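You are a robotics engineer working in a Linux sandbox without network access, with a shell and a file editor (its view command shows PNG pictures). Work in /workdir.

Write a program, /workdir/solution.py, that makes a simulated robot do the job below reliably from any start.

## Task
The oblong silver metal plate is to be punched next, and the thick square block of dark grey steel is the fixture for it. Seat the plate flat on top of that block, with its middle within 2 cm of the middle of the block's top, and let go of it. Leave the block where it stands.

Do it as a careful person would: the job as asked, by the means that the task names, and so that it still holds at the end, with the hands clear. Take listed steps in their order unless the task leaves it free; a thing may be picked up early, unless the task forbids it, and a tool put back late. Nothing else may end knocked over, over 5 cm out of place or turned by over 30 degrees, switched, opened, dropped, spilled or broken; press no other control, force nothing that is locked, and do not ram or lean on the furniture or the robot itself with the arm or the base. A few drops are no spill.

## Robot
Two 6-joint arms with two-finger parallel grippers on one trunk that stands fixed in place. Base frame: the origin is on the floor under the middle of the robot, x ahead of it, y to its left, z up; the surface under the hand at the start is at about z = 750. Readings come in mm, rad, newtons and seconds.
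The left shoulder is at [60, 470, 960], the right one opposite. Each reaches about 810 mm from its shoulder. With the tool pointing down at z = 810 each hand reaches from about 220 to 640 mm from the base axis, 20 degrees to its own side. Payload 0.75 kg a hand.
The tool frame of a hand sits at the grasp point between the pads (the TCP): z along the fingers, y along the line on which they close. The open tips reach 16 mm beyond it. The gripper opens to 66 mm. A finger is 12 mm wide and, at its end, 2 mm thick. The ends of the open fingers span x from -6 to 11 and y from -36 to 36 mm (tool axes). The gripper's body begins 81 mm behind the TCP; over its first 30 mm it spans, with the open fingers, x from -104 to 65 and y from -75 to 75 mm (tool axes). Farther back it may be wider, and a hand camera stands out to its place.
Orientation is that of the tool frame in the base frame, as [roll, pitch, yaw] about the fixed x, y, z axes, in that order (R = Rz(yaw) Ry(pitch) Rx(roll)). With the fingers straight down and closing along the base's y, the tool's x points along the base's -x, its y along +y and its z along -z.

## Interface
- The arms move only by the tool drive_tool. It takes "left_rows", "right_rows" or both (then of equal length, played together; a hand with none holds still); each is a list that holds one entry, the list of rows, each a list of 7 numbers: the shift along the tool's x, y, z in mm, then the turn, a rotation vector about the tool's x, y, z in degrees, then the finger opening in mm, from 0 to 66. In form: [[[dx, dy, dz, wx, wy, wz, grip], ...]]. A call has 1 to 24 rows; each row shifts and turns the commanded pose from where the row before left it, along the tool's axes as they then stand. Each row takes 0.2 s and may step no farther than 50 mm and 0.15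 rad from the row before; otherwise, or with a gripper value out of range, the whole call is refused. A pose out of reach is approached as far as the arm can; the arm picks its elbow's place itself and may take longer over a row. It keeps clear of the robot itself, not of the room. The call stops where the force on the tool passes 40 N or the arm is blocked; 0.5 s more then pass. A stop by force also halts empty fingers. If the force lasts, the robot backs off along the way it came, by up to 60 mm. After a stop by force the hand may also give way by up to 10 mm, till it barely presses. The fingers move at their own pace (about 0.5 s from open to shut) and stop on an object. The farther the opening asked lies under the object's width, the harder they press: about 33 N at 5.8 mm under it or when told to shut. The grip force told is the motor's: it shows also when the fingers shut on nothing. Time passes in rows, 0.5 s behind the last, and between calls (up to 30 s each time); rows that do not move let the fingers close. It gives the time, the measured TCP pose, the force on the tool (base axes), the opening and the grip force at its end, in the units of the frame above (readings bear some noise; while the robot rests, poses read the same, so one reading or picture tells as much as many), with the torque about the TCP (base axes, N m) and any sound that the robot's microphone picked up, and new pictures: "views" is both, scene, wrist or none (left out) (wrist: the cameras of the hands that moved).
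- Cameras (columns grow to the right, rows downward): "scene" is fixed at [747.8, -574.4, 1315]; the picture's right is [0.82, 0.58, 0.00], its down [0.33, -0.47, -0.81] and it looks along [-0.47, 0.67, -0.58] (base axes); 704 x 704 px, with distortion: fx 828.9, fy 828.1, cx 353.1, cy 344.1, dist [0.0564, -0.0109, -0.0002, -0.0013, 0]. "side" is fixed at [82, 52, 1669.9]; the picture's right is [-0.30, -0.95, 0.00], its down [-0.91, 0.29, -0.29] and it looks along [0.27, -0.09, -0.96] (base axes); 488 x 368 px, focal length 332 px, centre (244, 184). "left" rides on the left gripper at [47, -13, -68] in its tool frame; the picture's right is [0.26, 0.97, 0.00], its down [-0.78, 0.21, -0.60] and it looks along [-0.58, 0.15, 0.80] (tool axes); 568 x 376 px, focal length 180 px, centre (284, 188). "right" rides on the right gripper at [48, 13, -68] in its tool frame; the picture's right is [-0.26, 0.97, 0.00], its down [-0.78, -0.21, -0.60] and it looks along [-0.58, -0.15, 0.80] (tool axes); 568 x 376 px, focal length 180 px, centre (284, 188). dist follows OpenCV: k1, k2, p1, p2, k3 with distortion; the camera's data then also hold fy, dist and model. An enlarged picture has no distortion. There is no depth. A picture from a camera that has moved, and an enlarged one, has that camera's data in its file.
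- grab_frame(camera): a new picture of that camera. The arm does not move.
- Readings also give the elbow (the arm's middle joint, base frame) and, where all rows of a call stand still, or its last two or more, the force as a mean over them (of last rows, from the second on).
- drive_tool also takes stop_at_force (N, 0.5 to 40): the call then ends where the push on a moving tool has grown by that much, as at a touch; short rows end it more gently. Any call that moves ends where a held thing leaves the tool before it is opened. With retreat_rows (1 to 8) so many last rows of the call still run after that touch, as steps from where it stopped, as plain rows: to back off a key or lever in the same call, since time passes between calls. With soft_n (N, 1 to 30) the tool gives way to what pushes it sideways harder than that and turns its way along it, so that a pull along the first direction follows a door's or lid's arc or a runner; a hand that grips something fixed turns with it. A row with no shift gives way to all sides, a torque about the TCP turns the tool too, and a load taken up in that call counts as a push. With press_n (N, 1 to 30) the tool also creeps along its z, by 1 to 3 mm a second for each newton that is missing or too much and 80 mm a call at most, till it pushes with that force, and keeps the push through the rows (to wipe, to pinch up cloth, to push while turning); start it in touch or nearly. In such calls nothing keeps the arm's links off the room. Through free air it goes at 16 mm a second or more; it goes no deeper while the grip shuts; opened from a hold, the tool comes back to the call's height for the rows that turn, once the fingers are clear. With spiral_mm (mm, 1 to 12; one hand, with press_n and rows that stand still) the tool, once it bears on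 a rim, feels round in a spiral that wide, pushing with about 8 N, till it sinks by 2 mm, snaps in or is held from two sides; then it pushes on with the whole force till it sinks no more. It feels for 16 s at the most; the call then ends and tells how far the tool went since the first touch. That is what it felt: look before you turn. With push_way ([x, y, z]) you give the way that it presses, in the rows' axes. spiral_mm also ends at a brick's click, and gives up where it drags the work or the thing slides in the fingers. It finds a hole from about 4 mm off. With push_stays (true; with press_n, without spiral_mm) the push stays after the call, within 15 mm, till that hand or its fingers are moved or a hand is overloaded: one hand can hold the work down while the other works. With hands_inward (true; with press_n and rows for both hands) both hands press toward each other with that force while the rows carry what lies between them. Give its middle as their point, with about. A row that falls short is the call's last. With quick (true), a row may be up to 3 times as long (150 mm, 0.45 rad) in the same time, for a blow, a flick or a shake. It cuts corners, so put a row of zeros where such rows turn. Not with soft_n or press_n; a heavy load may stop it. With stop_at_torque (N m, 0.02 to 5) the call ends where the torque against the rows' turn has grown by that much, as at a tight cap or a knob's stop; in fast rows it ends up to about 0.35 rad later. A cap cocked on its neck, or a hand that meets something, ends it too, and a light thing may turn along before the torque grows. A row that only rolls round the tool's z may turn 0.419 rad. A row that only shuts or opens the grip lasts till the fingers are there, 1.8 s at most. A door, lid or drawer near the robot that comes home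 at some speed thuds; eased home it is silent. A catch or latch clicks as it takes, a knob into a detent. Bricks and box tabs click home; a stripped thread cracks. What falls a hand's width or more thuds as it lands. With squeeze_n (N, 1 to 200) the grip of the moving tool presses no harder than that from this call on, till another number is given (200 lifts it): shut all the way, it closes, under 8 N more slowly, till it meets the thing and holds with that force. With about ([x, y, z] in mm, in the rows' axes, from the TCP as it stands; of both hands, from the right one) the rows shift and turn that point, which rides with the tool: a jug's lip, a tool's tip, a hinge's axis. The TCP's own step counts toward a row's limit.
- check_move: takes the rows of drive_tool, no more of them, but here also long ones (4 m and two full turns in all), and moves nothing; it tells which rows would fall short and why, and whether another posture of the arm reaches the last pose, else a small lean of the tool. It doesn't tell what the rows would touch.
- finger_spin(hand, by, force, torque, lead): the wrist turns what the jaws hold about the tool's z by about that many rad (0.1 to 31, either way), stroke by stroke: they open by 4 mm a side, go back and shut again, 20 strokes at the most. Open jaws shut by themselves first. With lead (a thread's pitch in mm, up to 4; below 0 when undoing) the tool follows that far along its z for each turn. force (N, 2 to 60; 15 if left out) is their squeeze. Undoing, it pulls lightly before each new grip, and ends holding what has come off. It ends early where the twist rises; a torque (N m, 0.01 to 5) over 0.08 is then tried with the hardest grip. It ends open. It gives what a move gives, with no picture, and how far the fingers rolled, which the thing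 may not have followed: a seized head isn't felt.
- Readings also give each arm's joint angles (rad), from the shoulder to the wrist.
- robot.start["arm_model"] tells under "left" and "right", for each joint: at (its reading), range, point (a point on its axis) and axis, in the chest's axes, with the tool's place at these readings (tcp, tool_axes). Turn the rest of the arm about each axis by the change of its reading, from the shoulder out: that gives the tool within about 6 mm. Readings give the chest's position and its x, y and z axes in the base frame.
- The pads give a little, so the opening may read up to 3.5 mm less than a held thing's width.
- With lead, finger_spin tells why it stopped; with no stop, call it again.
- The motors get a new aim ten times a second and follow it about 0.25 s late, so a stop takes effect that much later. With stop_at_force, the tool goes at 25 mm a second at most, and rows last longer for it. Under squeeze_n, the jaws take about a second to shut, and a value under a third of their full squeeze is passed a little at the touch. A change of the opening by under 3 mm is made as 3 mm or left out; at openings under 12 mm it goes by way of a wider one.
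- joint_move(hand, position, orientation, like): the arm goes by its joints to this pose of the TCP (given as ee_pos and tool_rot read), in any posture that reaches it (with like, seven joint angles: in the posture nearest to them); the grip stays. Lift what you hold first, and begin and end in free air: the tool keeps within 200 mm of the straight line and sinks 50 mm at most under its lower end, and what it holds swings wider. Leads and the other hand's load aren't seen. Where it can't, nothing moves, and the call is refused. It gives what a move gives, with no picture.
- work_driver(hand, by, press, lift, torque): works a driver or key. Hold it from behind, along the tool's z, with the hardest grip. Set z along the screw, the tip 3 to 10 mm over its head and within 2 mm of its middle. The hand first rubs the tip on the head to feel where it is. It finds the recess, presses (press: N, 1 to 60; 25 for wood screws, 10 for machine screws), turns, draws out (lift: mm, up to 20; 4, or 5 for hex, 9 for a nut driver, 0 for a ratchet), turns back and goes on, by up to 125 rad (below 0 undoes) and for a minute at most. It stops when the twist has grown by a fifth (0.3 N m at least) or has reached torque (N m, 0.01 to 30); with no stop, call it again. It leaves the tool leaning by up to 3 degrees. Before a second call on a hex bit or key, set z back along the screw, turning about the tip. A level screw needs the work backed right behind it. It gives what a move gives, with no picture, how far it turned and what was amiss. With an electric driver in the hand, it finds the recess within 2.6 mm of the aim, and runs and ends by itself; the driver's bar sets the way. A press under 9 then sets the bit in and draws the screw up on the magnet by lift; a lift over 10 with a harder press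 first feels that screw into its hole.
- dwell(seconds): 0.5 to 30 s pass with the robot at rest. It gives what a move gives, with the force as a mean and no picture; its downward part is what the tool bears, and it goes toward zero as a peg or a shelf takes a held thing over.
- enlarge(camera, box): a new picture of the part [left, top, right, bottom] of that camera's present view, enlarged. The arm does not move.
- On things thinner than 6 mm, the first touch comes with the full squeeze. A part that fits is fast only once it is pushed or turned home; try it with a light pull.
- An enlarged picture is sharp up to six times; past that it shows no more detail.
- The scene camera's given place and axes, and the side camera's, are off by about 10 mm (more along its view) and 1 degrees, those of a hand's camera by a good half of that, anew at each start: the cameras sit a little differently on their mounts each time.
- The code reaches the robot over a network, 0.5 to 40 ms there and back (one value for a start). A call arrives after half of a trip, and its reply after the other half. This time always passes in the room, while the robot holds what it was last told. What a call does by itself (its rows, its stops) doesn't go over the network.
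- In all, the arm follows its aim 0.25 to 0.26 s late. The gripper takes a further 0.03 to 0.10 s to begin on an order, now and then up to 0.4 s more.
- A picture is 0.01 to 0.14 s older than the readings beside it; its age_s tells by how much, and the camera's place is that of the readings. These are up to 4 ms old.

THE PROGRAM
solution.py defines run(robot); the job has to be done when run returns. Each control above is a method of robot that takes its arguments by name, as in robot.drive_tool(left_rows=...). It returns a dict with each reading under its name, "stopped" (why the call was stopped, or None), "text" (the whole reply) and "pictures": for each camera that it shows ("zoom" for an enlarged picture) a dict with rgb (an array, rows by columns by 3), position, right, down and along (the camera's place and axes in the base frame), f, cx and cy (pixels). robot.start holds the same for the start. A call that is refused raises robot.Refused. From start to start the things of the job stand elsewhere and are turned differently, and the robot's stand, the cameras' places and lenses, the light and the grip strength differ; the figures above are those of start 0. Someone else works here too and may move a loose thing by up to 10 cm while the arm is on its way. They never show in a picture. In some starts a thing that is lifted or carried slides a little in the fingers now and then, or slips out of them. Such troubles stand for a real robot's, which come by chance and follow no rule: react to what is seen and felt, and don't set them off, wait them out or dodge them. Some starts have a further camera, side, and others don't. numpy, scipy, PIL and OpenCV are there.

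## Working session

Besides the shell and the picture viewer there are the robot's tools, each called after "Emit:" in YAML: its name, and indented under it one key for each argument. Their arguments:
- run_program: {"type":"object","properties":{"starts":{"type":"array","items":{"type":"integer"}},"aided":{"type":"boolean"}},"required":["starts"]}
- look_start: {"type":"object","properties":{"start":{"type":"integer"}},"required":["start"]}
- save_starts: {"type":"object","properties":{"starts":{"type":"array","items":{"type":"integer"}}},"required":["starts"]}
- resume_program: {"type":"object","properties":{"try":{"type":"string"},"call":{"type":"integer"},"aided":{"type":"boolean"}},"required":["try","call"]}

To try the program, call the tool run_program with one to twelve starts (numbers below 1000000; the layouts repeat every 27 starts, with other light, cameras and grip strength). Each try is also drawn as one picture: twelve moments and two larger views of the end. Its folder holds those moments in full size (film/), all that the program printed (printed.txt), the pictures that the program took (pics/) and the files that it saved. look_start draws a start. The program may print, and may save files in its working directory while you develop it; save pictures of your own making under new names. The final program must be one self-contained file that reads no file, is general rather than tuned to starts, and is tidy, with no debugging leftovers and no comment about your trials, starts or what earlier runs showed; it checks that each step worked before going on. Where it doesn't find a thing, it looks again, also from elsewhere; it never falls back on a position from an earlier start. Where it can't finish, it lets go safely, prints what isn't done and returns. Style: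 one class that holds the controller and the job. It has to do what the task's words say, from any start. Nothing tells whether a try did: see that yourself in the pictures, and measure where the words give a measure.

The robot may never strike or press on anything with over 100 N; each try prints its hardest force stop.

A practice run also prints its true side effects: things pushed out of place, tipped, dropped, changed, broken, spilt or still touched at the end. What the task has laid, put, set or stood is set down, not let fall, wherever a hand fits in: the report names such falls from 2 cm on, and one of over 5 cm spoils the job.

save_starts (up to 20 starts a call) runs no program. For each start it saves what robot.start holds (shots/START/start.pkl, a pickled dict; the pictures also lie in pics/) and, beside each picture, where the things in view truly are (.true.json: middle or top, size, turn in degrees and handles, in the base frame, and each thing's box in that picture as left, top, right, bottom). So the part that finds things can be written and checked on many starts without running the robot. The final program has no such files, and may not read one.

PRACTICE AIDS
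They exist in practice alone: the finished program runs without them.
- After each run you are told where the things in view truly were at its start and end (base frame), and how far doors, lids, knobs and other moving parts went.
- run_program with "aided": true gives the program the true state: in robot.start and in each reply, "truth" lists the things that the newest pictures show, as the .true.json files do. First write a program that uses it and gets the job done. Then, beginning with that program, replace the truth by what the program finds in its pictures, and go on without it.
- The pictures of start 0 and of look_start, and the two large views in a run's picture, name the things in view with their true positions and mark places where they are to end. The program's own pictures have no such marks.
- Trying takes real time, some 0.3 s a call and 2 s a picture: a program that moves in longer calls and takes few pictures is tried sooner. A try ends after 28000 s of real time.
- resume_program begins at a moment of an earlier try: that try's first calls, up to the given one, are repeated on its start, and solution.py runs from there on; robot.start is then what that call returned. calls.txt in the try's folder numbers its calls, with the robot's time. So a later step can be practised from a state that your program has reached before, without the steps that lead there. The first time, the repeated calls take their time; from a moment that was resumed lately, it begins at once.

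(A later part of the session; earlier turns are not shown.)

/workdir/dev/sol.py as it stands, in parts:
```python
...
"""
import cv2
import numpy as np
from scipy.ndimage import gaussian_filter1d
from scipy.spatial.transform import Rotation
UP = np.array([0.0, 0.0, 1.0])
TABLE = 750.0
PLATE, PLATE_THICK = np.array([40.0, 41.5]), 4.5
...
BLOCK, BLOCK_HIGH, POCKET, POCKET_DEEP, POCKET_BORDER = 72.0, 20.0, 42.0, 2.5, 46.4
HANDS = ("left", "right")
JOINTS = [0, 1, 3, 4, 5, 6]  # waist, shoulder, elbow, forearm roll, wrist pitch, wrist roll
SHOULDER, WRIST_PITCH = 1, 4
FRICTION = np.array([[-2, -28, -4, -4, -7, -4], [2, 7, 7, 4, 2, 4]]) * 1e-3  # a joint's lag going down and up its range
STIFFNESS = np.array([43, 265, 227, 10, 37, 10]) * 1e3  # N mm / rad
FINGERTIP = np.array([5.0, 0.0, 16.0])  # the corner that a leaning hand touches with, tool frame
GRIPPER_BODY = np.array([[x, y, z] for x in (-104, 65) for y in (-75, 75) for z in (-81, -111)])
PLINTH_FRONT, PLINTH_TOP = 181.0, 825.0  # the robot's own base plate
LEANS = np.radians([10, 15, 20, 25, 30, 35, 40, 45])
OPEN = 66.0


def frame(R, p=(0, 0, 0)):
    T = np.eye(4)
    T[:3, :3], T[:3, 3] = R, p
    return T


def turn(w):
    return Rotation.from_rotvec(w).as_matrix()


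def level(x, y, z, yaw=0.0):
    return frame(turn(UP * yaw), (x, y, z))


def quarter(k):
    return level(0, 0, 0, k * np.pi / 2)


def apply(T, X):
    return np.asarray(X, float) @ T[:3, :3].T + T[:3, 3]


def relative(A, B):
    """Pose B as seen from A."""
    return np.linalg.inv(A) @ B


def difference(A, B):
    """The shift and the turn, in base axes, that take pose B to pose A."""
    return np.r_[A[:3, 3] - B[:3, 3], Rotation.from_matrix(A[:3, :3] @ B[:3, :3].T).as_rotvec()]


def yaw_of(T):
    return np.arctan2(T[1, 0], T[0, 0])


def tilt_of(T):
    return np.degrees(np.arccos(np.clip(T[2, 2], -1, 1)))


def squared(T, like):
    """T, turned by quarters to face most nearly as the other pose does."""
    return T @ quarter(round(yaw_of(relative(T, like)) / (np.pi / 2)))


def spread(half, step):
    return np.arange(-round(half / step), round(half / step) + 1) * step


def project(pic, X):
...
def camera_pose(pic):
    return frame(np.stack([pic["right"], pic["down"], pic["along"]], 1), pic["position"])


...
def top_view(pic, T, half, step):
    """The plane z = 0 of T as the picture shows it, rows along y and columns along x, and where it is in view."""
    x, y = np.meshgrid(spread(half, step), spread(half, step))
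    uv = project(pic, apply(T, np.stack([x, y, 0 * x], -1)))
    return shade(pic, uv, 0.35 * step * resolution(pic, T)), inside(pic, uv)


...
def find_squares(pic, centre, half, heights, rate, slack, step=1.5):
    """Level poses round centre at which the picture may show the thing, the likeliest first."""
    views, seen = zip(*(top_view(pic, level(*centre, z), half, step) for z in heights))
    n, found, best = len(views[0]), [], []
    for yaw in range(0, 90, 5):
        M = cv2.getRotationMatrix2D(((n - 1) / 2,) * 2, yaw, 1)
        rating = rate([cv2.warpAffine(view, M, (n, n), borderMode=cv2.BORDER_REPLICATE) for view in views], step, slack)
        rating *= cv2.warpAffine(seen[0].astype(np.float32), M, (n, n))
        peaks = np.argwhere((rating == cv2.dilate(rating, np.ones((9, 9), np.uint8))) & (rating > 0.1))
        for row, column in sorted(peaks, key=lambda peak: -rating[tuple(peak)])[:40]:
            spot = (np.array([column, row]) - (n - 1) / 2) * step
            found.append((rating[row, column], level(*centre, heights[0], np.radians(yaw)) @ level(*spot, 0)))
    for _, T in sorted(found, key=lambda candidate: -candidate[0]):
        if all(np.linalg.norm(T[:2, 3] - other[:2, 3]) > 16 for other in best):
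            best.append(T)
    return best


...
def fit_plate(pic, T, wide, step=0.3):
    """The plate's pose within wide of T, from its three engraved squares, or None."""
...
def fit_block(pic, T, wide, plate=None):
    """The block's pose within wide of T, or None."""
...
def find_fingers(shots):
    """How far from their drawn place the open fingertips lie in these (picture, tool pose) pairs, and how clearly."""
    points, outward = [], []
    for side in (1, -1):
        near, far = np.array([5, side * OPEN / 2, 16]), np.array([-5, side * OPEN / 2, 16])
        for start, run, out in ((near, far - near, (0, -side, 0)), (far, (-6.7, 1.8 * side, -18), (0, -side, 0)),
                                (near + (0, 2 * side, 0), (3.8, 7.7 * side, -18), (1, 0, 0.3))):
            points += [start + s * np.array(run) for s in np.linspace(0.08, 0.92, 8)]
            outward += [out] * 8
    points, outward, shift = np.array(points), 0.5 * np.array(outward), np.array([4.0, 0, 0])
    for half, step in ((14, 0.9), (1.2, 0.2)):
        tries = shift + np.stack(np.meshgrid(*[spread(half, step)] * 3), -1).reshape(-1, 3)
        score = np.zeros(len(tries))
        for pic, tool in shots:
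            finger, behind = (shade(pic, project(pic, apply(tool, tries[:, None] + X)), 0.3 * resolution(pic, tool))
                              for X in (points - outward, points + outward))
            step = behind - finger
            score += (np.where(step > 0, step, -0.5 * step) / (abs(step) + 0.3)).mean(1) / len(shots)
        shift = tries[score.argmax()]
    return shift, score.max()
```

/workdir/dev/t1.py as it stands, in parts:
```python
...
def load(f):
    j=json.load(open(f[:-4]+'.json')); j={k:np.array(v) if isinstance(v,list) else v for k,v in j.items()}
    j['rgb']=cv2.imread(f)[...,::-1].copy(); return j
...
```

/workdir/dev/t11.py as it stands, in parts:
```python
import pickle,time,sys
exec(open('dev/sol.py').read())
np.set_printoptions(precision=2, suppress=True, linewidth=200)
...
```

View /workdir/dev/m1.png

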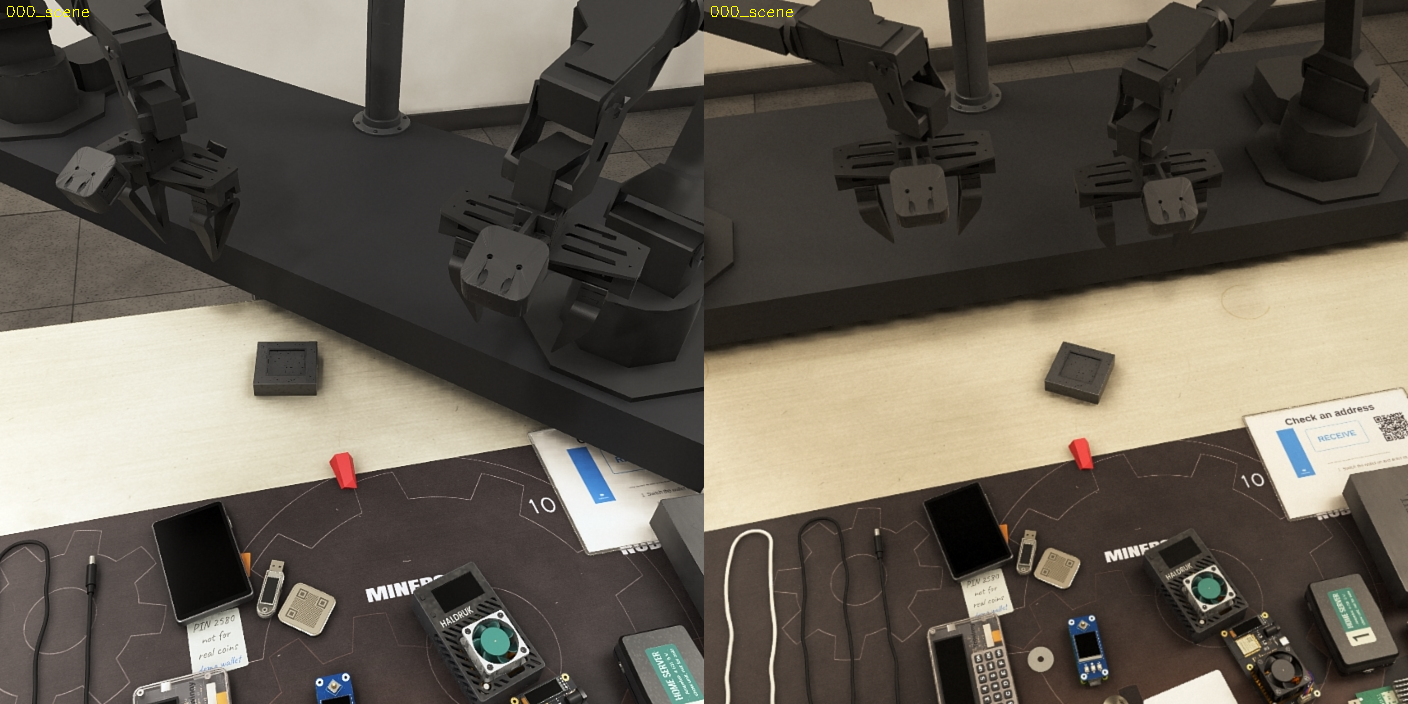

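```bash
cd /workdir; cp dev/sol.py dev/sol_half.py; python3 - <<'E'
s=open('dev/sol.py').read()
s=s.replace('''import cv2
import numpy as np
''','''from itertools import islice
from types import SimpleNamespace

import cv2
import numpy as np
''')
s=s.replace('''GRIPPER_BODY = np.array([[x, y, z] for x in (-104, 65) for y in (-75, 75) for z in (-81, -111)])''',
'''GRIPPER_BODY = np.array([[x, y, z] for x in (-104, -20, 65) for y in range(-75, 76, 25) for z in (-81, -111)])''')
s=s.replace('''OPEN = 66.0
''','''FINGERS_DOWN = np.diag([-1.0, 1.0, -1.0, 1.0])
OPEN = 66.0
''')
s=s.replace('''def quarter(k):
    return level(0, 0, 0, k * np.pi / 2)
''','''def quarter(k):
    return level(0, 0, 0, k * np.pi / 2)


def pitched(angle):
    """The turn that dips the x axis by this angle."""
    return frame(turn([0, angle, 0]))
''')
s=s.replace('''def yaw_of(T):''','''def apart(A, B):
    return np.linalg.norm(A[:2, 3] - B[:2, 3])


def yaw_of(T):''')
s=s.replace('''        if all(np.linalg.norm(T[:2, 3] - other[:2, 3]) > 16 for other in best):
            best.append(T)
    return best
''','''        if all(apart(T, other) > 16 for other in best):
            best.append(T)
            yield T
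''')
s=s.replace("for half, step in ((14, 0.9), (1.2, 0.2)):","for half, step in ((15, 1.0), (1.2, 0.2)):")
open('dev/sol.py','w').write(s)
E
cat > dev/cls.py <<'E'


class PlateSeater:
    """Finds the plate and the block, lowers the plate into the block's pocket and works it home."""

    def __init__(self, robot):
        self.robot, self.now = robot, robot.start
        self.pictures = dict(robot.start["pictures"])
        self.known = {"plate": None, "block": None}
        self.held = None  # the plate's pose in the tool frame while it is gripped
        self.arms = {}
        chest = frame(np.array(self.now["chest axes"]).T, self.now["chest position"])
        for hand in HANDS:
            model = self.now["arm_model"][hand]
            at, axes = np.array(model["at"])[JOINTS], np.array(model["axis"])[JOINTS] @ chest[:3, :3].T
            self.arm = self.arms[hand] = SimpleNamespace(
                name=hand, at=at, aim=at, grip=OPEN, tip=FINGERTIP, limits=np.array(model["range"])[JOINTS],
                points=apply(chest, model["point"])[JOINTS], axes=axes / np.linalg.norm(axes, axis=1, keepdims=True),
                tool=chest @ frame(Rotation.from_matrix(np.array(model["tool_axes"]).T).as_matrix(), model["tcp"]))
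            self.arm.mount = relative(self.pose(), camera_pose(self.pictures[hand]))
            self.arm.shots = [(self.pictures[hand], self.pose())]

    # The working arm's geometry

    def reading(self, name):
        return self.now[f"{self.arm.name}_{name}"]

    def pose(self):
        return frame(Rotation.from_euler("xyz", self.reading("tool_rot")).as_matrix(), self.reading("ee_pos"))

    def forward(self, q, point=(0, 0, 0)):
        """The tool's pose at these joint angles, and the Jacobian of one of its points."""
        arm, T, axes, points = self.arm, np.eye(4), [], []
        for axis, pivot, R in zip(arm.axes, arm.points, turn(arm.axes * (q - arm.at)[:, None])):
            axes.append(T[:3, :3] @ axis)
            points.append(apply(T, pivot))
            T = T @ frame(R, pivot - R @ pivot)
        T = T @ arm.tool
        return T, np.hstack([np.cross(axes, apply(T, point) - points), axes]).T

    def joints(self):
        """The joint angles that agree best with both their own readings and the tool's."""
        read, weights = np.array(self.reading("joint angles"))[JOINTS], np.array([1, 1, 1, 200, 200, 200])
        T, J = self.forward(read)
        return read + damped_step(J, difference(self.pose(), T), weights, np.full(6, 200))

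    def posture(self, T):
        """The joint angles for this tool pose, with the elbow up and the wrist bent down, or None."""
        arm = self.arm
        to, start = T[:2, 3] - arm.points[0, :2], arm.tool[:2, 3] - arm.points[0, :2]
        q = np.array([arm.at[0] + arm.axes[0, 2] * np.angle(complex(*to) / complex(*start)), 0.6, 1.3, 0, 1, 0])
        F, J = self.forward(q)
        q[-1] = yaw_of(relative(F, T)) * (J[3:, -1] @ F[:3, 2])
        for _ in range(25):
            F, J = self.forward(q)
            step = np.linalg.lstsq(J, difference(T, F), rcond=None)[0]
            if abs(step).max() < 1e-5:
                free = ((q > arm.limits[:, 0] + 0.06) & (q < arm.limits[:, 1] - 0.06)).all()
                return q if free and q[WRIST_PITCH] > 0.15 and abs(q[FOREARM]) < 1.6 else None
            q = q + step * min(1, 0.3 / abs(step).max())
        return None

    def reach(self, T, lean, back=0):
        """The tool pose that puts the fingertips at T, or so far back from it, leaning along its x."""
        return T @ pitched(-lean) @ FINGERS_DOWN @ level(*(-self.arm.tip - back * UP))

    def strain(self, T):
        """How awkward this tool pose is for the arm; infinite where it is out of reach or too near the plinth."""
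        q, body = self.posture(T), apply(T, GRIPPER_BODY)
        if q is None or ((body[:, 0] < PLINTH_FRONT + 15) & (body[:, 2] < PLINTH_TOP + 15)).any():
            return np.inf
        return (np.radians(tilt_of(T @ FINGERS_DOWN)) + 0.2 * abs(q[FOREARM]) + 0.05 * abs(q[-1])
                + 2 * max(q[SHOULDER] - 0.85, 0) + 3 * max(0.35 - q[WRIST_PITCH], 0))

    def stances(self, T, pitch=0.0):
        """The strain of touching T with each lean from each of its four sides."""
        return {(lean, k): self.strain(self.reach(T @ quarter(k), lean - pitch)) for lean in LEANS for k in range(4)}

    def stance(self, T):
        """The easiest lean for touching T, and the quarter turn to go with it."""
        stances = self.stances(T)
        if min(stances.values()) == np.inf:
            raise RuntimeError("a thing lies out of reach")
        return min(stances, key=stances.get)

    def distance(self, hand, T):
        return np.linalg.norm(T[:2, 3] - self.arms[hand].points[SHOULDER, :2])

    # Moving

    def send(self, aims):
        """Command the joints to these aims in turn, in rows of the size that the robot takes."""
        arm, steps = self.arm, []
        for start, aim in zip([arm.aim, *aims], aims):
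            shift, swing = np.linalg.norm((self.forward(start)[1] @ (aim - start)).reshape(2, 3), axis=1)
            count = int(max(shift / 36, swing / 0.11, abs(aim - start).max() / 0.12)) + 1
            steps += list(np.linspace(start, aim, count + 1)[1:])
        for i in range(0, len(steps), 24):
            poses = [self.forward(q)[0] for q in [arm.aim, *steps[i:i + 24]]]
            rows = [[*D[:3, 3].tolist(), *Rotation.from_matrix(D[:3, :3]).as_rotvec(degrees=True).tolist(), arm.grip]
                    for D in map(relative, poses, poses[1:])]
            self.now = self.robot.drive_tool(**{f"{arm.name}_rows": [rows]})
            arm.aim = self.joints() if self.now["stopped"] else steps[i:i + 24][-1]
            if self.held is not None:
                self.known["plate"] = self.pose() @ self.held
            if self.now["stopped"]:
                raise RuntimeError(f"the arm was stopped: {self.now['stopped']}")

    def move(self, T):
        """Take the tool straight to T, each joint's aim ahead of it by what its friction takes."""
        start, goal = self.joints(), self.posture(T)
        if goal is None:
            raise RuntimeError("a pose is out of reach")
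        line = np.linspace(self.pose()[:3, 3], T[:3, 3], int(np.linalg.norm(difference(T, self.pose())[:3]) / 25) + 3)
        last, ahead, aims = start, self.arm.aim - start, []
        for q, place in zip(np.linspace(start, goal, len(line))[1:], line[1:]):
            for _ in range(3):
                F, J = self.forward(q)
                q[:3] += np.linalg.solve(J[:3, :3], place - F[:3, 3])
            wanted = np.select([q < last - 4e-4, q > last + 4e-4], FRICTION, ahead)
            aims += [last + wanted] * int(abs(wanted - ahead).max() > 0.012) + [q + wanted]
            last, ahead = q, wanted
        self.send(aims + aims[-1:])
        if np.linalg.norm(difference(T, self.pose())[:3]) > 20:
            raise RuntimeError("the hand fell short of its place")

    def creep(self, T, point, tolerance, steps=14):
        """Lead a point of the tool to its place in T by small steps, never upward. True if it came to bear on something.

        The tolerances hold along the hand's heading, across it and downward.
        """
        axes, lowest, pushed = turn(UP * yaw_of(T @ FINGERS_DOWN)), np.inf, 0
        for _ in range(steps):
            here = self.pose() @ level(*point)
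            if here[2, 3] < lowest - 0.5:
                lowest, pushed = here[2, 3], 0
            error = difference(T @ level(*point), here)
            error[2] = min(error[2], 0) if pushed < 6 else 0
            if (abs(error[:3] @ axes) < tolerance).all() and abs(error[5]) < 0.009:
                break
            wanted = np.r_[axes @ np.clip(0.6 * error[:3] @ axes, -2, 2), 0.6 * error[3:]]
            J, weights = self.forward(self.joints(), point)[1], np.array([1, 1, 1, 25, 25, 60])
            step = damped_step(J, wanted, weights, np.array([30, 30, 30, 8, 8, 8]))
            if step[SHOULDER] < 0:  # turning the shoulder back would first have to undo its large friction
                step = damped_step(J, wanted, weights, np.array([30, 1e5, 30, 8, 8, 8]))
            self.send([self.arm.aim + step])
            pushed -= wanted[2]
        return pushed >= 6

    def press(self, newtons):
        """Add this much downward push at the fingertips."""
        self.send([self.arm.aim - newtons * self.forward(self.joints(), self.arm.tip)[1][2] / STIFFNESS])

    def lift(self, height):
        """Raise the hand by the shoulder alone, so that it scrapes along nothing."""
        q = self.joints()
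        q[SHOULDER] += height / self.forward(q)[1][2, SHOULDER] + FRICTION[0, SHOULDER]
        self.send([q])

    def set_grip(self, opening):
        if opening != self.arm.grip:
            self.arm.grip, self.held = float(opening), None
            self.send([self.arm.aim] * 2)

    def holding(self):
        return self.held is not None and self.reading("opening") > 2.5

    def park(self, hand):
        """Take a hand up and out to its own side."""
        self.arm = self.arms[hand]
        side = self.arm.points[SHOULDER, 1]
        if self.pose()[2, 3] < TABLE + 140:
            self.lift(TABLE + 160 - self.pose()[2, 3])
        if self.pose()[1, 3] / side < 0.9:
            self.move(self.reach(level(390, side, TABLE + 235), 0))

    def work_with(self, hand):
        self.park(HANDS[hand == "left"])
        self.arm = self.arms[hand]

    # Seeing

    def grab(self, camera):
        pic = self.robot.grab_frame(camera=camera)["pictures"][camera]
        if camera in HANDS and self.arm.grip == OPEN:
            self.arm.shots.append((pic, self.tool_in(pic)))
        return pic

    def tool_in(self, pic):
        """Where the tool was when its camera took this picture."""
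        return camera_pose(pic) @ np.linalg.inv(self.arm.mount)

    def zoom(self, camera, T, radius):
        """An enlarged picture of the disc of this radius round T."""
        view = self.pictures[camera]
        if camera in HANDS:
            view = dict(view, **dict(zip(("right", "down", "along", "position"), (self.pose() @ self.arm.mount)[:3].T)))
        size = np.array(view["rgb"].shape[1::-1])
        rim = project(view, [apply(T @ quarter(k / 2), (radius, 0, 0)) for k in range(8)])
        half = np.clip((np.ptp(rim, axis=0) / size).max(), 1 / 6, 1) * size / 2
        middle = np.clip((rim.min(0) + rim.max(0)) / 2, half, size - half)
        box = [int(round(edge)) for edge in (*(middle - half), *(middle + half))]
        return self.robot.enlarge(camera=camera, box=box)["pictures"]["zoom"]

    def measure(self, camera, thing, guess, wide):
        """Note the pose of the thing within wide of the guess, and of the plate if that is near. Gives what was seen."""
        pic, seen = self.zoom(camera, guess, wide + (28 if thing == "plate" else 52)), {}
        plate = guess if thing == "plate" else self.known["plate"]
        if plate is not None and apart(plate, guess) < 70:
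            seen["plate"] = fit_plate(pic, plate, wide + 8)
        if thing == "block":
            seen["block"] = fit_block(pic, guess, wide, seen.get("plate"))
        seen = {name: T for name, T in seen.items() if T is not None}
        self.known.update(seen)
        if self.held is not None and camera in HANDS and "plate" in seen:
            self.held = relative(self.tool_in(pic), seen["plate"])
        return seen

    def look(self, thing, wide, *also):
        """Measure the thing again with the hand's camera, where it was last seen."""
        seen = self.measure(self.arm.name, thing, self.known[thing], wide)
        for name in (thing, *also):
            if name not in seen:
                raise RuntimeError(f"the {name} is not seen where it was")

    def search(self, camera, thing, centre, half):
        """Try the likeliest spots round centre in a new picture. True if the thing is at one of them."""
        heights, rate = ([TABLE + 5], rate_plate) if thing == "plate" else ([TABLE + BLOCK_HIGH, TABLE], rate_block)
        spots = find_squares(self.grab(camera), centre, half, heights, rate, 4.5 if camera in HANDS else 1.5)
        near = (T for T in spots if T[0, 3] > PLINTH_FRONT - 20 and min(self.distance(hand, T) for hand in HANDS) < 760)
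        return any(thing in self.measure(camera, thing, T, 14) for T in islice(near, 4))

    def lookouts(self):
        """The fixed cameras, the same with the arms aside, and last each hand's camera from place to place."""
        fixed = [(camera, (450, 0), 620) for camera in ("scene", "side") if camera in self.pictures]
        yield from fixed
        for hand in HANDS:
            self.park(hand)
        yield from fixed
        for hand, side in zip(HANDS, (1, -1)):
            self.work_with(hand)
            for x, y in ((330, 300), (330, 30), (520, 80), (520, 350)):
                self.move(self.reach(level(x, y * side, TABLE + 10), LEANS[3], 170))
                yield hand, (x, y * side), 220

    def locate(self, thing):
        if not any(self.search(camera, thing, centre, half) for camera, centre, half in self.lookouts()):
            raise RuntimeError(f"the {thing} is nowhere to be seen")

    def inspect(self, thing):
        """Bring the hand's camera over the thing and measure it; forget its place if it is not about there."""
        T, self.known[thing] = self.known[thing], None
        T = level(*T[:2, 3], TABLE + (5 if thing == "plate" else BLOCK_HIGH), yaw_of(T))
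        lean, k = self.stance(T)
        self.move(self.reach(T @ quarter(k), lean, 110))
        if not (self.search(self.arm.name, thing, T[:2, 3], 180) or thing in self.measure(self.arm.name, thing, T, 18)):
            raise RuntimeError(f"the {thing} is not seen where it was")

    # The job

    def survey(self):
        """Find both things, choose the hand, and let its camera measure them and its own fingertips."""
        for thing in self.known:
            if self.known[thing] is None:
                self.locate(thing)
        plate, block = self.known["plate"], self.known["block"]
        self.work_with(min(HANDS, key=lambda hand: (max(self.distance(hand, plate), 690),
                                                    max(self.distance(hand, plate), self.distance(hand, block)))))
        if min(self.stances(block).values()) < np.inf:
            self.inspect("block")
        self.inspect("plate")
        self.arm.tip = FINGERTIP + find_fingers(self.arm.shots[-4:])[0]

    def on_block(self):
        """The plate's pose on the block, turned by quarters to its nearest fit."""
        return squared(relative(self.known["block"], self.known["plate"]), np.eye(4))

    def over_pocket(self):
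        T = self.on_block()
        return abs(T[:2, 3]).max() < 9 and abs(T[2, 3]) < 10 and abs(yaw_of(T)) < np.radians(6)

    def seated(self):
        T = self.on_block()
        return abs(T[:2, 3]).max() < 3 and T[2, 3] < PLATE_THICK - 0.35 * POCKET_DEEP and tilt_of(T) < 1.5

    def pick(self):
        """Grip the plate, across its width if that can be done, with a lean that also suits the block."""
        grips, seats = self.stances(self.known["plate"]), self.stances(self.known["block"], DIP)
        costs = {(lean, k): cost + 3 * (k % 2 == 0) + min(10, *(seats[lean, j] for j in range(4)))
                 for (lean, k), cost in grips.items()}
        lean, k = min(costs, key=costs.get)

        def grasp(height, back=0):
            return self.reach(self.known["plate"] @ quarter(k) @ level(-4, 0, height), lean, back)

        self.set_grip(56)
        for height, back in ((0, 45), (10, 0)):
            self.move(grasp(height, back))
            self.look("plate", 10)
        self.creep(grasp(1), self.arm.tip, (2, 1.5, 2))
        self.creep(grasp(-PLATE_THICK - 4), self.arm.tip, (3, 3, 1), 9)
        self.set_grip(0)
        if abs(self.reading("opening") - PLATE[1 - k % 2]) > 3.5:
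            self.set_grip(56)
            raise RuntimeError("the fingers did not close on the plate")
        self.held = relative(self.pose(), self.known["plate"])
        self.lift(42)
        self.look("plate", 10)
        if not self.holding():
            raise RuntimeError("the plate did not come up")

    def far_edge(self):
        """The middle of the held plate's far lower edge in the tool frame, with x pointing ahead."""
        return squared(self.held, FINGERS_DOWN) @ level(PLATE[1] / 2, 0, -PLATE_THICK)

    def offer(self, T, short, height):
        """The tool pose that holds the plate's far edge, dipped, so far short of the pocket wall of a block at T."""
        return T @ level(POCKET / 2 - short, 0, height) @ pitched(DIP) @ np.linalg.inv(self.far_edge())

    def easiest_side(self, T):
        return min((T @ quarter(k) for k in range(4)), key=lambda side: self.strain(self.offer(side, 0, 0)))

    def carry(self):
        """Bring the plate low over the block, following the block if it stands elsewhere by then."""
        for _ in range(3):
            block = self.known["block"] = self.easiest_side(self.known["block"])
            if self.strain(self.offer(block, 0, 0)) == np.inf:
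                break
            self.move(self.offer(block, 10, 22))
            if len(self.measure(self.arm.name, "block", block, 16)) == 2:
                return
            if not any(self.search(camera, "block", block[:2, 3], 180) for camera in (self.arm.name, "scene")):
                break
        raise RuntimeError("this grip does not bring the plate to the block")

    def lower(self):
        """Put the plate's far edge on the pocket's floor, close to the wall, and let the rest of it down."""
        self.move(self.offer(self.known["block"], 6, 10))
        for height in (4, 2.5):
            self.look("block", 8, "plate")
            self.creep(self.offer(self.known["block"], 3.5, height), self.far_edge()[:3, 3], (1.2, 0.5, 1.5))
        self.look("block", 8, "plate")
        for short, tolerance in ((2.5, (1.5, 0.8, 1)), (0, (0.5, 0.8, 9))):
            self.creep(self.offer(self.known["block"], short, -POCKET_DEEP - 4), self.far_edge()[:3, 3], tolerance, 8)
        self.look("block", 8, "plate")
        if not self.holding() or not self.over_pocket():
            raise RuntimeError("the plate did not come down over the pocket")
        self.set_grip(52)
        self.lift(20)

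    def work_home(self):
        """Press and slide the plate toward its low side with shut fingertips, till it lies on the pocket's floor."""
        lean, k = self.stance(self.known["block"])
        self.known["block"] = self.known["block"] @ quarter(k)
        for newtons in (4, 6, 8, 10, 12, 12, None):
            self.set_grip(OPEN)
            self.move(self.reach(self.known["block"] @ level(0, 0, 10), lean, 35))
            self.look("block", 12, "plate")
            if self.seated():
                return
            if newtons is None or not self.over_pocket():
                raise RuntimeError("the plate does not lie flat in the pocket")
            block, plate = self.known["block"], self.on_block()
            low = plate[:2, 2] if tilt_of(plate) > 1.5 else -plate[:2, 3]
            low = low / np.linalg.norm(low)
            spot = block @ level(*(plate[:2, 3] - 9 * low), plate[2, 3])
            self.set_grip(0)
            self.move(self.reach(spot @ level(0, 0, 9), lean))
            if self.creep(self.reach(spot @ level(0, 0, -8), lean), self.arm.tip, (3, 2, 1)):
                self.press(newtons)
                slide = apply(block, [*(2 * low - plate[:2, 3]), 0]) - block[:3, 3]
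                self.creep(level(*slide) @ self.pose(), self.arm.tip, (0.5, 0.5, 9), 8)
            self.lift(15)

    def set_aside(self):
        """Lay the held plate on a bright, bare stretch of the table that both hands reach."""
        pic = self.grab("scene")

        def clutter(T):
            view, seen = top_view(pic, T, 55, 2)
            return np.ptp(view) - view.min() + 0.002 * max(self.distance(hand, T) for hand in HANDS) + 9 * (not seen.all())

        spot = self.easiest_side(min((level(x, y, TABLE) for x in range(280, 450, 20) for y in range(-140, 141, 20)), key=clutter))
        for height in (40, 12):
            self.move(self.offer(spot, 0, height))
        if not self.creep(self.offer(spot, 0, -25), self.far_edge()[:3, 3], (9, 9, 1), 24):
            raise RuntimeError("the plate did not come to rest on the table")
        self.set_grip(56)
        self.lift(30)

    def free_hand(self):
        """Get the hand empty, open and off the table."""
        if self.pose()[2, 3] < TABLE + 50:
            self.lift(TABLE + 60 - self.pose()[2, 3])
        if self.holding():
            self.set_aside()
        self.set_grip(OPEN)

    def attempt(self):
        self.free_hand()
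        self.survey()
        if not self.over_pocket():
            self.pick()
            self.carry()
            self.lower()
        self.work_home()

    def succeeds(self, step):
        try:
            step()
        except (RuntimeError, self.robot.Refused) as setback:
            self.setback = setback
            print(f"Setback: {setback}.")
            return False
        return True

    def withdraw(self):
        self.free_hand()
        self.park(self.arm.name)

    def run(self):
        done = any(self.succeeds(self.attempt) for _ in range(8))
        clear = any(self.succeeds(self.withdraw) for _ in range(3))
        print("The plate is seated in the block." if done else "Not done: the plate is not seated flat in the block.")
        if not clear:
            print("Not done: the hand is not clear of the work.")


def run(robot):
    PlateSeater(robot).run()
E
python3 - <<'E'
s=open('/workdir/dev/sol.py').read()
s=s.replace("SHOULDER, WRIST_PITCH = 1, 4","SHOULDER, FOREARM, WRIST_PITCH = 1, 3, 4")
s=s.replace("FINGERS_DOWN = np","DIP = np.radians(6)  # how far the plate's far edge hangs as it is lowered\nFINGERS_DOWN = np")
s=s.replace('''def spread(half, step):''','''def damped_step(J, wanted, weights, costs):
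    """The change of the joints that gives most of the wanted motion for the least of their own."""
    J = J * weights[:, None]
    return np.linalg.solve(J.T @ J + np.diag(costs ** 2.0), J.T @ (weights * wanted))


def spread(half, step):''')
open('/workdir/dev/sol.py','w').write(s)
E
cat > dev/t12.py <<'E'
import pickle,json,glob,time,sys
exec(open('dev/sol.py').read()+open('dev/cls.py').read())
np.set_printoptions(precision=2, suppress=True, linewidth=200)
class R: pass
for s in range(27):
    r=R(); r.start=pickle.load(open(f'shots/{s}/start.pkl','rb'))
    th={t['name']:t for t in json.load(open(f'shots/{s}/pics/000_scene.true.json'))['things']}
    p=th['oblong blank backup plate']; b=th['steel punching block']
    P=level(*p['centre'][:2],749,np.radians(p['yaw'])); B=level(*b['centre'][:2],765,np.radians(b['yaw']))
    c=PlateSeater(r); c.arm=c.arms[min(HANDS,key=lambda h:(max(c.distance(h,P),690),max(c.distance(h,P),c.distance(h,B))))]
    t=time.time()
    grips,seats=c.stances(P),c.stances(B,DIP)
    costs={(lean,k):cost+3*(k%2==0)+min(10,*(seats[lean,j] for j in range(4))) for (lean,k),cost in grips.items()}
    lean,k=min(costs,key=costs.get); j=min(range(4),key=lambda j:seats[lean,j])
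    l2,k2=c.stance(B); l3,k3=c.stance(P)
    ok=[c.posture(T) is not None for T in (c.reach(B@quarter(k2),l2,110),c.reach(P@quarter(k3),l3,110),c.reach(P@quarter(k),lean,45),c.reach(B@quarter(j)@level(-10,0,26),lean-DIP),c.reach(B@quarter(k2)@level(0,0,10),l2,35))]
    print(s,c.arm.name[0],round(np.degrees(lean)),k,round(costs[lean,k],2),c.posture(c.reach(P@quarter(k),lean)),c.posture(c.reach(B@quarter(j),lean-DIP)),'B',round(np.degrees(l2)),k2==j,'P',round(np.degrees(l3)),k3==k,ok,round(time.time()-t,1))
E
python3 dev/t12.py
```

```text
0 r 20 3 1.23 [ 0.51  0.96  1.06  0.19  0.81 -0.53] [ 1.29  0.99  0.93 -0.19  1.05  0.8 ] B 15 True P 20 True [True, True, True, True, True] 0.3
1 r 10 3 0.81 [ 0.53  1.1   0.73  0.07  1.14 -0.42] [ 1.01  0.44  1.97 -0.04  0.66  0.35] B 10 True P 20 True [True, True, True, True, True] 0.3
2 r 25 3 1.46 [ 0.64  1.16  0.67  0.15  0.89 -0.35] [ 1.11  0.79  1.33 -0.06  0.69  0.16] B 10 True P 30 True [True, True, True, True, True] 0.4
3 r 40 3 2.38 [ 0.54  0.91  1.3   0.75  0.36 -1.02] [ 1.04  1.15  0.7   0.56  0.97 -1.14] B 35 True P 25 True [True, True, True, True, True] 0.5
4 r 25 3 1.55 [ 0.57  1.01  0.98  0.22  0.75 -0.48] [ 1.19  1.01  0.89  0.18  0.95 -0.53] B 25 True P 25 True [True, True, True, True, True] 0.5
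5 r 25 3 1.46 [ 0.45  1.1   0.79  0.25  0.87 -0.6 ] [ 1.14  0.89  1.13  0.04  0.79 -0.11] B 20 True P 30 True [True, True, True, True, True] 0.5
6 r 25 3 1.38 [ 0.57  1.01  0.98  0.21  0.75 -0.48] [ 1.16  0.94  1.03  0.13  0.86 -0.38] B 20 True P 25 True [True, True, True, True, True] 0.4
7 r 35 3 2.14 [ 0.63  1.03  1.    0.33  0.55 -0.53] [ 1.21  1.08  0.8  -0.32  0.83  0.66] B 30 True P 30 True [True, True, True, True, True] 0.6Traceback (most recent call last):
  File "/workdir/dev/t12.py", line 15, in <module>
    l2,k2=c.stance(B); l3,k3=c.stance(P)
          ~~~~~~~~^^^
  File "<string>", line 435, in stance
RuntimeError: a thing lies out of reach
```

```bash
cd /workdir; cat > dev/t12.py <<'E'
import pickle,json,glob,time,sys
exec(open('dev/sol.py').read()+open('dev/cls.py').read())
np.set_printoptions(precision=2, suppress=True, linewidth=200)
class R: pass
for s in range(27):
    r=R(); r.start=pickle.load(open(f'shots/{s}/start.pkl','rb'))
    th={t['name']:t for t in json.load(open(f'shots/{s}/pics/000_scene.true.json'))['things']}
    p=th['oblong blank backup plate']; b=th['steel punching block']
    P=level(*p['centre'][:2],749,np.radians(p['yaw'])); B=level(*b['centre'][:2],765,np.radians(b['yaw']))
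    c=PlateSeater(r); c.arm=c.arms[min(HANDS,key=lambda h:(max(c.distance(h,P),690),max(c.distance(h,P),c.distance(h,B))))]
    grips,seats=c.stances(P),c.stances(B,DIP)
    costs={(lean,k):cost+3*(k%2==0)+min(10,*(seats[lean,j] for j in range(4))) for (lean,k),cost in grips.items()}
    lean,k=min(costs,key=costs.get); j=min(range(4),key=lambda j:seats[lean,j])
    def clear(T):
        b=apply(T,GRIPPER_BODY); return np.maximum(b[:,0]-181,b[:,2]-825).min().round()
    line=f"{s} {c.arm.name[0]} {round(np.degrees(lean))} {k} {grips[lean,k]:.2f} {seats[lean,j]:.2f} {c.posture(c.reach(P@quarter(k),lean))} {c.posture(c.reach(B@quarter(j),lean-DIP))} clr {clear(c.reach(B@quarter(j),lean-DIP))}"
    for h in HANDS:
        c.arm=c.arms[h]; st=c.stances(B); l,k=min(st,key=st.get); line+=f' | {h[0]} {round(np.degrees(l))} {st[l,k]:.2f} clr {clear(c.reach(B@quarter(k),l))}'
    print(line)
E
python3 dev/t12.py
```

```text
0 r 20 3 0.63 0.59 [ 0.51  0.96  1.06  0.19  0.81 -0.53] [ 1.29  0.99  0.93 -0.19  1.05  0.8 ] clr 20.0 | l 10 0.18 clr 25.0 | r 15 0.59 clr 18.0
1 r 10 3 0.72 0.09 [ 0.53  1.1   0.73  0.07  1.14 -0.42] [ 1.01  0.44  1.97 -0.04  0.66  0.35] clr 33.0 | l 10 inf clr 25.0 | r 10 0.22 clr 25.0
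2 r 25 3 1.11 0.35 [ 0.64  1.16  0.67  0.15  0.89 -0.35] [ 1.11  0.79  1.33 -0.06  0.69  0.16] clr 29.0 | l 10 0.22 clr 35.0 | r 10 0.26 clr 36.0
3 r 40 3 1.03 1.35 [ 0.54  0.91  1.3   0.75  0.36 -1.02] [ 1.04  1.15  0.7   0.56  0.97 -1.14] clr 75.0 | l 10 0.22 clr 36.0 | r 35 1.36 clr 76.0
4 r 25 3 0.83 0.72 [ 0.57  1.01  0.98  0.22  0.75 -0.48] [ 1.19  1.01  0.89  0.18  0.95 -0.53] clr 18.0 | l 10 0.24 clr 25.0 | r 25 0.71 clr 19.0
5 r 25 3 1.02 0.43 [ 0.45  1.1   0.79  0.25  0.87 -0.6 ] [ 1.14  0.89  1.13  0.04  0.79 -0.11] clr 27.0 | l 10 0.25 clr 31.0 | r 20 0.43 clr 27.0
6 r 25 3 0.83 0.56 [ 0.57  1.01  0.98  0.21  0.75 -0.48] [ 1.16  0.94  1.03  0.13  0.86 -0.38] clr 25.0 | l 10 0.25 clr 40.0 | r 20 0.55 clr 25.0
7 r 35 3 1.07 1.07 [ 0.63  1.03  1.    0.33  0.55 -0.53] [ 1.21  1.08  0.8  -0.32  0.83  0.66] clr 23.0 | l 10 0.18 clr 52.0 | r 30 1.06 clr 22.0
8 r 30 3 1.06 inf [ 0.63  1.08  0.86  0.22  0.71 -0.42] None clr 44.0 | l 10 0.26 clr 25.0 | r 10 inf clr 40.0
9 r 20 3 0.64 0.44 [ 0.51  0.96  1.06  0.19  0.81 -0.53] [ 0.99  0.91  1.09  0.2   0.98 -0.86] clr 83.0 | l 10 0.22 clr 83.0 | r 10 0.43 clr 81.0
10 r 25 3 1.03 0.39 [ 0.45  1.1   0.79  0.25  0.87 -0.6 ] [ 0.96  0.72  1.48  0.17  0.63 -0.44] clr 76.0 | l 10 0.31 clr 76.0 | r 10 0.20 clr 81.0
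11 r 10 3 0.72 0.11 [ 0.53  1.1   0.73  0.07  1.14 -0.42] [ 1.18  0.79  1.3  -0.04  1.    0.6 ] clr 33.0 | l 10 0.19 clr 25.0 | r 10 0.23 clr 25.0
12 r 20 3 0.49 0.40 [ 0.42  0.88  1.22  0.24  0.75 -0.66] [ 1.18  0.92  1.06 -0.04  0.92  0.15] clr 20.0 | l 10 0.24 clr 25.0 | r 15 0.39 clr 18.0
13 r 35 3 0.91 1.16 [ 0.55  0.93  1.21  0.48  0.47 -0.75] [ 1.2   1.13  0.7  -0.27  0.87  0.56] clr 29.0 | l 10 0.18 clr 55.0 | r 35 1.14 clr 23.0
14 r 25 3 1.02 0.49 [ 0.45  1.1   0.79  0.25  0.87 -0.6 ] [ 1.02  0.75  1.42  0.4   0.95 -1.61] clr 47.0 | l 10 0.22 clr 25.0 | r 10 0.21 clr 25.0
15 r 20 3 0.85 0.43 [ 0.58  1.08  0.82  0.15  0.92 -0.41] [ 1.3   0.91  1.08 -0.18  0.96  0.75] clr 20.0 | l 10 0.20 clr 25.0 | r 10 0.43 clr 25.0
16 r 15 3 0.65 0.25 [ 0.52  1.02  0.91  0.12  0.97 -0.46] [ 1.08  0.87  1.14  0.09  0.99 -0.55] clr 54.0 | l 10 0.23 clr 55.0 | r 10 0.25 clr 54.0
17 l 10 1 0.29 0.07 [ 0.22  0.59  1.77  0.24  0.73 -1.39] [ 1.03  0.4   2.05 -0.01  0.62  0.06] clr 33.0 | l 10 0.18 clr 25.0 | r 35 1.35 clr 34.0
18 r 30 3 0.85 0.94 [ 0.56  0.96  1.11  0.32  0.6  -0.59] [ 1.07  1.08  0.78  0.19  0.9  -0.48] clr 83.0 | l 10 0.26 clr 80.0 | r 30 0.92 clr 81.0
19 r 25 3 0.83 0.63 [ 0.57  1.01  0.98  0.22  0.75 -0.48] [ 1.18  0.99  0.93 -0.04  0.89  0.12] clr 16.0 | l 10 0.24 clr 25.0 | r 20 0.62 clr 16.0
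20 r 30 3 0.85 0.77 [ 0.56  0.97  1.1   0.32  0.6  -0.59] [ 1.13  0.98  0.97 -0.26  0.83  0.62] clr 56.0 | l 10 0.18 clr 77.0 | r 25 0.77 clr 55.0
21 r 30 3 1.02 0.90 [ 0.44  1.05  0.94  0.36  0.72 -0.71] [ 1.12  1.03  0.87 -0.33  0.94  0.86] clr 75.0 | l 10 0.21 clr 101.0 | r 25 0.90 clr 74.0
22 r 25 3 1.02 0.43 [ 0.45  1.1   0.79  0.25  0.87 -0.6 ] [ 0.91  0.7   1.51  0.3   0.67 -0.8 ] clr 96.0 | l 10 0.39 clr 97.0 | r 10 0.23 clr 98.0
23 r 25 3 1.02 0.41 [ 0.45  1.1   0.79  0.25  0.87 -0.6 ] [ 1.01  0.68  1.56  0.25  0.62 -0.64] clr 50.0 | l 10 0.24 clr 54.0 | r 10 0.22 clr 52.0
24 r 10 3 0.72 0.09 [ 0.53  1.11  0.73  0.07  1.14 -0.42] [ 0.98  0.8   1.28 -0.02  1.    0.28] clr 74.0 | l 15 0.31 clr 59.0 | r 10 0.20 clr 65.0
25 r 25 3 0.66 0.84 [ 0.49  0.92  1.17  0.29  0.67 -0.63] [ 0.95  1.07  0.78  0.21  1.02 -0.65] clr 138.0 | l 10 0.25 clr 138.0 | r 25 0.82 clr 137.0
26 r 30 3 1.02 0.66 [ 0.44  1.05  0.94  0.36  0.72 -0.71] [ 1.16  0.96  1.01  0.04  0.75 -0.08] clr 25.0 | l 10 0.25 clr 31.0 | r 30 0.65 clr 20.0
```

```bash
cd /workdir; python3 - <<'E'
s=open('dev/sol.py').read()
s=s.replace("SHOULDER, FOREARM, WRIST_PITCH = 1, 3, 4","SHOULDER, ELBOW, FOREARM, WRIST_PITCH = 1, 2, 3, 4")
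s=s.replace("DIP = np","FINE_STRAIN = 1.4  # beyond this an arm is too stretched for seating the plate\nDIP = np")
open('dev/sol.py','w').write(s)
c=open('dev/cls.py').read()
def rep(a,b):
    global c
    assert c.count(a)==1,(c.count(a),a)
    c=c.replace(a,b)
rep('''                + 2 * max(q[SHOULDER] - 0.85, 0) + 3 * max(0.35 - q[WRIST_PITCH], 0))
''','''                + 1.2 * max(1.3 - q[ELBOW], 0) + 4 * max(0.9 - q[ELBOW], 0) + 3 * max(0.35 - q[WRIST_PITCH], 0))
''')
rep('''    def stances(self, T, pitch=0.0):
        """The strain of touching T with each lean from each of its four sides."""
        return {(lean, k): self.strain(self.reach(T @ quarter(k), lean - pitch)) for lean in LEANS for k in range(4)}

    def stance(self, T):
        """The easiest lean for touching T, and the quarter turn to go with it."""
        stances = self.stances(T)
''','''    def stances(self, T, back=0, dip=0.0):
        """The strain of reaching for T with each lean from each of its four sides."""
        return {(lean, k): self.strain(self.reach(T @ quarter(k), lean - dip, back)) for lean in LEANS for k in range(4)}

    def stance(self, T, back=0):
        """The easiest lean for reaching for T, and the quarter turn to go with it."""
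        stances = self.stances(T, back)
''')
rep("lean, k = self.stance(T)\n","lean, k = self.stance(T, 110)\n")
rep('''        if min(self.stances(block).values()) < np.inf:
            self.inspect("block")
        self.inspect("plate")
''','''        for thing in ("plate", "block") if apart(plate, block) < 100 else ("block", "plate"):
            if thing == "plate" or self.distance(self.arm.name, block) < 700:
                self.inspect(thing)
''')
rep('self.stances(self.known["block"], DIP)','self.stances(self.known["block"], dip=DIP)')
rep("min(10, *(seats","min(FINE_STRAIN + 0.5, *(seats")
rep("if self.strain(self.offer(block, 0, 0)) == np.inf:","if self.strain(self.offer(block, 0, 0)) > FINE_STRAIN + 0.5:")
open('dev/cls.py','w').write(c)
E
sed -i 's/c.stances(B,DIP)/c.stances(B,dip=DIP)/; s/min(10,/min(1.9,/' dev/t12.py; python3 dev/t12.py
```

```text
0 r 20 3 0.71 0.77 [ 0.51  0.96  1.06  0.19  0.81 -0.53] [ 1.29  0.99  0.93 -0.19  1.05  0.8 ] clr 20.0 | l 10 0.18 clr 25.0 | r 15 0.76 clr 18.0
1 r 15 3 0.77 0.20 [ 0.52  1.02  0.91  0.12  0.97 -0.46] [ 1.02  0.41  2.05 -0.1   0.54  0.42] clr 26.0 | l 10 inf clr 25.0 | r 10 0.22 clr 25.0
2 r 35 3 1.07 0.55 [ 0.63  1.03  1.    0.33  0.54 -0.53] [ 1.12  0.72  1.53 -0.16  0.39  0.26] clr 22.0 | l 10 0.22 clr 35.0 | r 15 0.35 clr 32.0
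3 r 30 3 0.85 inf [ 0.56  0.97  1.1   0.32  0.6  -0.59] None clr 18.0 | l 10 0.22 clr 36.0 | r 45 1.50 clr 81.0
4 r 35 3 0.86 0.80 [ 0.55  0.93  1.21  0.48  0.47 -0.75] [ 1.16  0.91  1.14  0.37  0.66 -0.73] clr 19.0 | l 10 0.24 clr 25.0 | r 30 0.80 clr 19.0
5 r 30 3 1.06 0.50 [ 0.44  1.04  0.94  0.36  0.72 -0.71] [ 1.14  0.85  1.25  0.06  0.63 -0.13] clr 25.0 | l 10 0.25 clr 31.0 | r 25 0.49 clr 25.0
6 r 35 3 0.86 0.63 [ 0.55  0.93  1.21  0.48  0.47 -0.75] [ 1.14  0.85  1.27  0.3   0.56 -0.55] clr 22.0 | l 10 0.25 clr 40.0 | r 30 0.63 clr 22.0
7 r 40 3 1.07 1.15 [ 0.62  1.    1.11  0.51  0.41 -0.72] [ 1.22  1.03  0.94 -0.44  0.69  0.78] clr 18.0 | l 10 0.18 clr 52.0 | r 35 1.15 clr 17.0
8 r 35 3 1.07 inf [ 0.63  1.03  1.    0.33  0.55 -0.53] None clr 51.0 | l 10 0.26 clr 25.0 | r 10 inf clr 40.0
9 r 25 3 0.68 0.58 [ 0.49  0.92  1.17  0.29  0.67 -0.63] [ 0.97  0.87  1.18  0.3   0.87 -0.95] clr 85.0 | l 10 0.22 clr 83.0 | r 15 0.58 clr 83.0
10 r 30 3 1.07 0.50 [ 0.44  1.05  0.94  0.36  0.72 -0.71] [ 0.95  0.68  1.57  0.28  0.5  -0.54] clr 73.0 | l 15 0.45 clr 67.0 | r 10 0.21 clr 81.0
11 r 15 3 0.77 0.21 [ 0.52  1.02  0.91  0.12  0.97 -0.47] [ 1.2   0.75  1.39 -0.11  0.88  0.67] clr 26.0 | l 10 0.19 clr 25.0 | r 10 0.23 clr 25.0
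12 r 20 3 0.53 0.55 [ 0.42  0.88  1.22  0.24  0.75 -0.66] [ 1.18  0.92  1.06 -0.04  0.92  0.15] clr 20.0 | l 10 0.24 clr 25.0 | r 15 0.53 clr 18.0
13 r 40 3 0.90 1.38 [ 0.54  0.91  1.29  0.75  0.36 -1.01] [ 1.21  1.07  0.86 -0.38  0.7   0.67] clr 24.0 | l 10 0.18 clr 55.0 | r 40 1.21 clr 19.0
14 r 30 3 1.07 0.61 [ 0.44  1.05  0.94  0.36  0.72 -0.71] [ 0.98  0.75  1.43  0.52  0.95 -1.71] clr 53.0 | l 10 0.22 clr 25.0 | r 10 0.21 clr 25.0
15 r 25 3 0.89 0.75 [ 0.57  1.01  0.98  0.22  0.75 -0.48] [ 1.16  0.93  1.06  0.34  1.01 -1.22] clr 40.0 | l 10 0.20 clr 25.0 | r 15 0.57 clr 18.0
16 r 20 3 0.71 0.37 [ 0.51  0.96  1.05  0.19  0.81 -0.53] [ 1.07  0.82  1.25  0.16  0.86 -0.61] clr 56.0 | l 10 0.23 clr 55.0 | r 15 0.36 clr 56.0
17 l 10 1 0.29 0.07 [ 0.22  0.59  1.77  0.24  0.73 -1.39] [ 1.03  0.4   2.05 -0.01  0.62  0.06] clr 33.0 | l 10 0.18 clr 25.0 | r 45 1.58 clr 37.0
18 r 35 3 0.85 1.02 [ 0.55  0.93  1.21  0.48  0.47 -0.75] [ 1.05  1.01  0.94  0.28  0.73 -0.56] clr 82.0 | l 10 0.26 clr 80.0 | r 35 0.99 clr 81.0
19 r 25 3 0.89 0.79 [ 0.57  1.01  0.98  0.22  0.75 -0.48] [ 1.18  0.99  0.93 -0.04  0.89  0.12] clr 16.0 | l 10 0.24 clr 25.0 | r 20 0.77 clr 16.0
20 r 35 3 0.85 0.87 [ 0.55  0.93  1.21  0.48  0.47 -0.75] [ 1.14  0.94  1.09 -0.37  0.69  0.73] clr 50.0 | l 10 0.18 clr 77.0 | r 30 0.86 clr 49.0
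21 r 35 3 1.05 1.02 [ 0.42  1.01  1.06  0.52  0.59 -0.86] [ 1.14  0.99  0.99 -0.45  0.82  0.98] clr 68.0 | l 10 0.21 clr 101.0 | r 30 1.02 clr 67.0
22 r 30 3 1.07 0.56 [ 0.44  1.05  0.94  0.36  0.72 -0.71] [ 0.89  0.68  1.59  0.45  0.57 -0.96] clr 96.0 | l 20 0.52 clr 98.0 | r 10 0.23 clr 98.0
23 r 30 3 1.06 0.54 [ 0.44  1.05  0.94  0.36  0.72 -0.71] [ 1.    0.65  1.64  0.39  0.5  -0.78] clr 49.0 | l 10 0.24 clr 54.0 | r 10 0.22 clr 52.0
24 r 15 3 0.77 0.18 [ 0.52  1.02  0.91  0.12  0.97 -0.46] [ 0.99  0.75  1.39 -0.06  0.85  0.31] clr 66.0 | l 20 0.39 clr 53.0 | r 10 0.20 clr 65.0
25 r 30 3 0.68 0.95 [ 0.48  0.88  1.28  0.43  0.54 -0.77] [ 0.94  1.    0.94  0.3   0.87 -0.74] clr 138.0 | l 10 0.25 clr 138.0 | r 30 0.92 clr 137.0
26 r 40 3 1.08 0.67 [ 0.41  0.98  1.15  0.73  0.49 -1.08] [ 1.16  0.88  1.25  0.09  0.42 -0.13] clr 16.0 | l 10 0.25 clr 31.0 | r 35 0.67 clr 16.0
```

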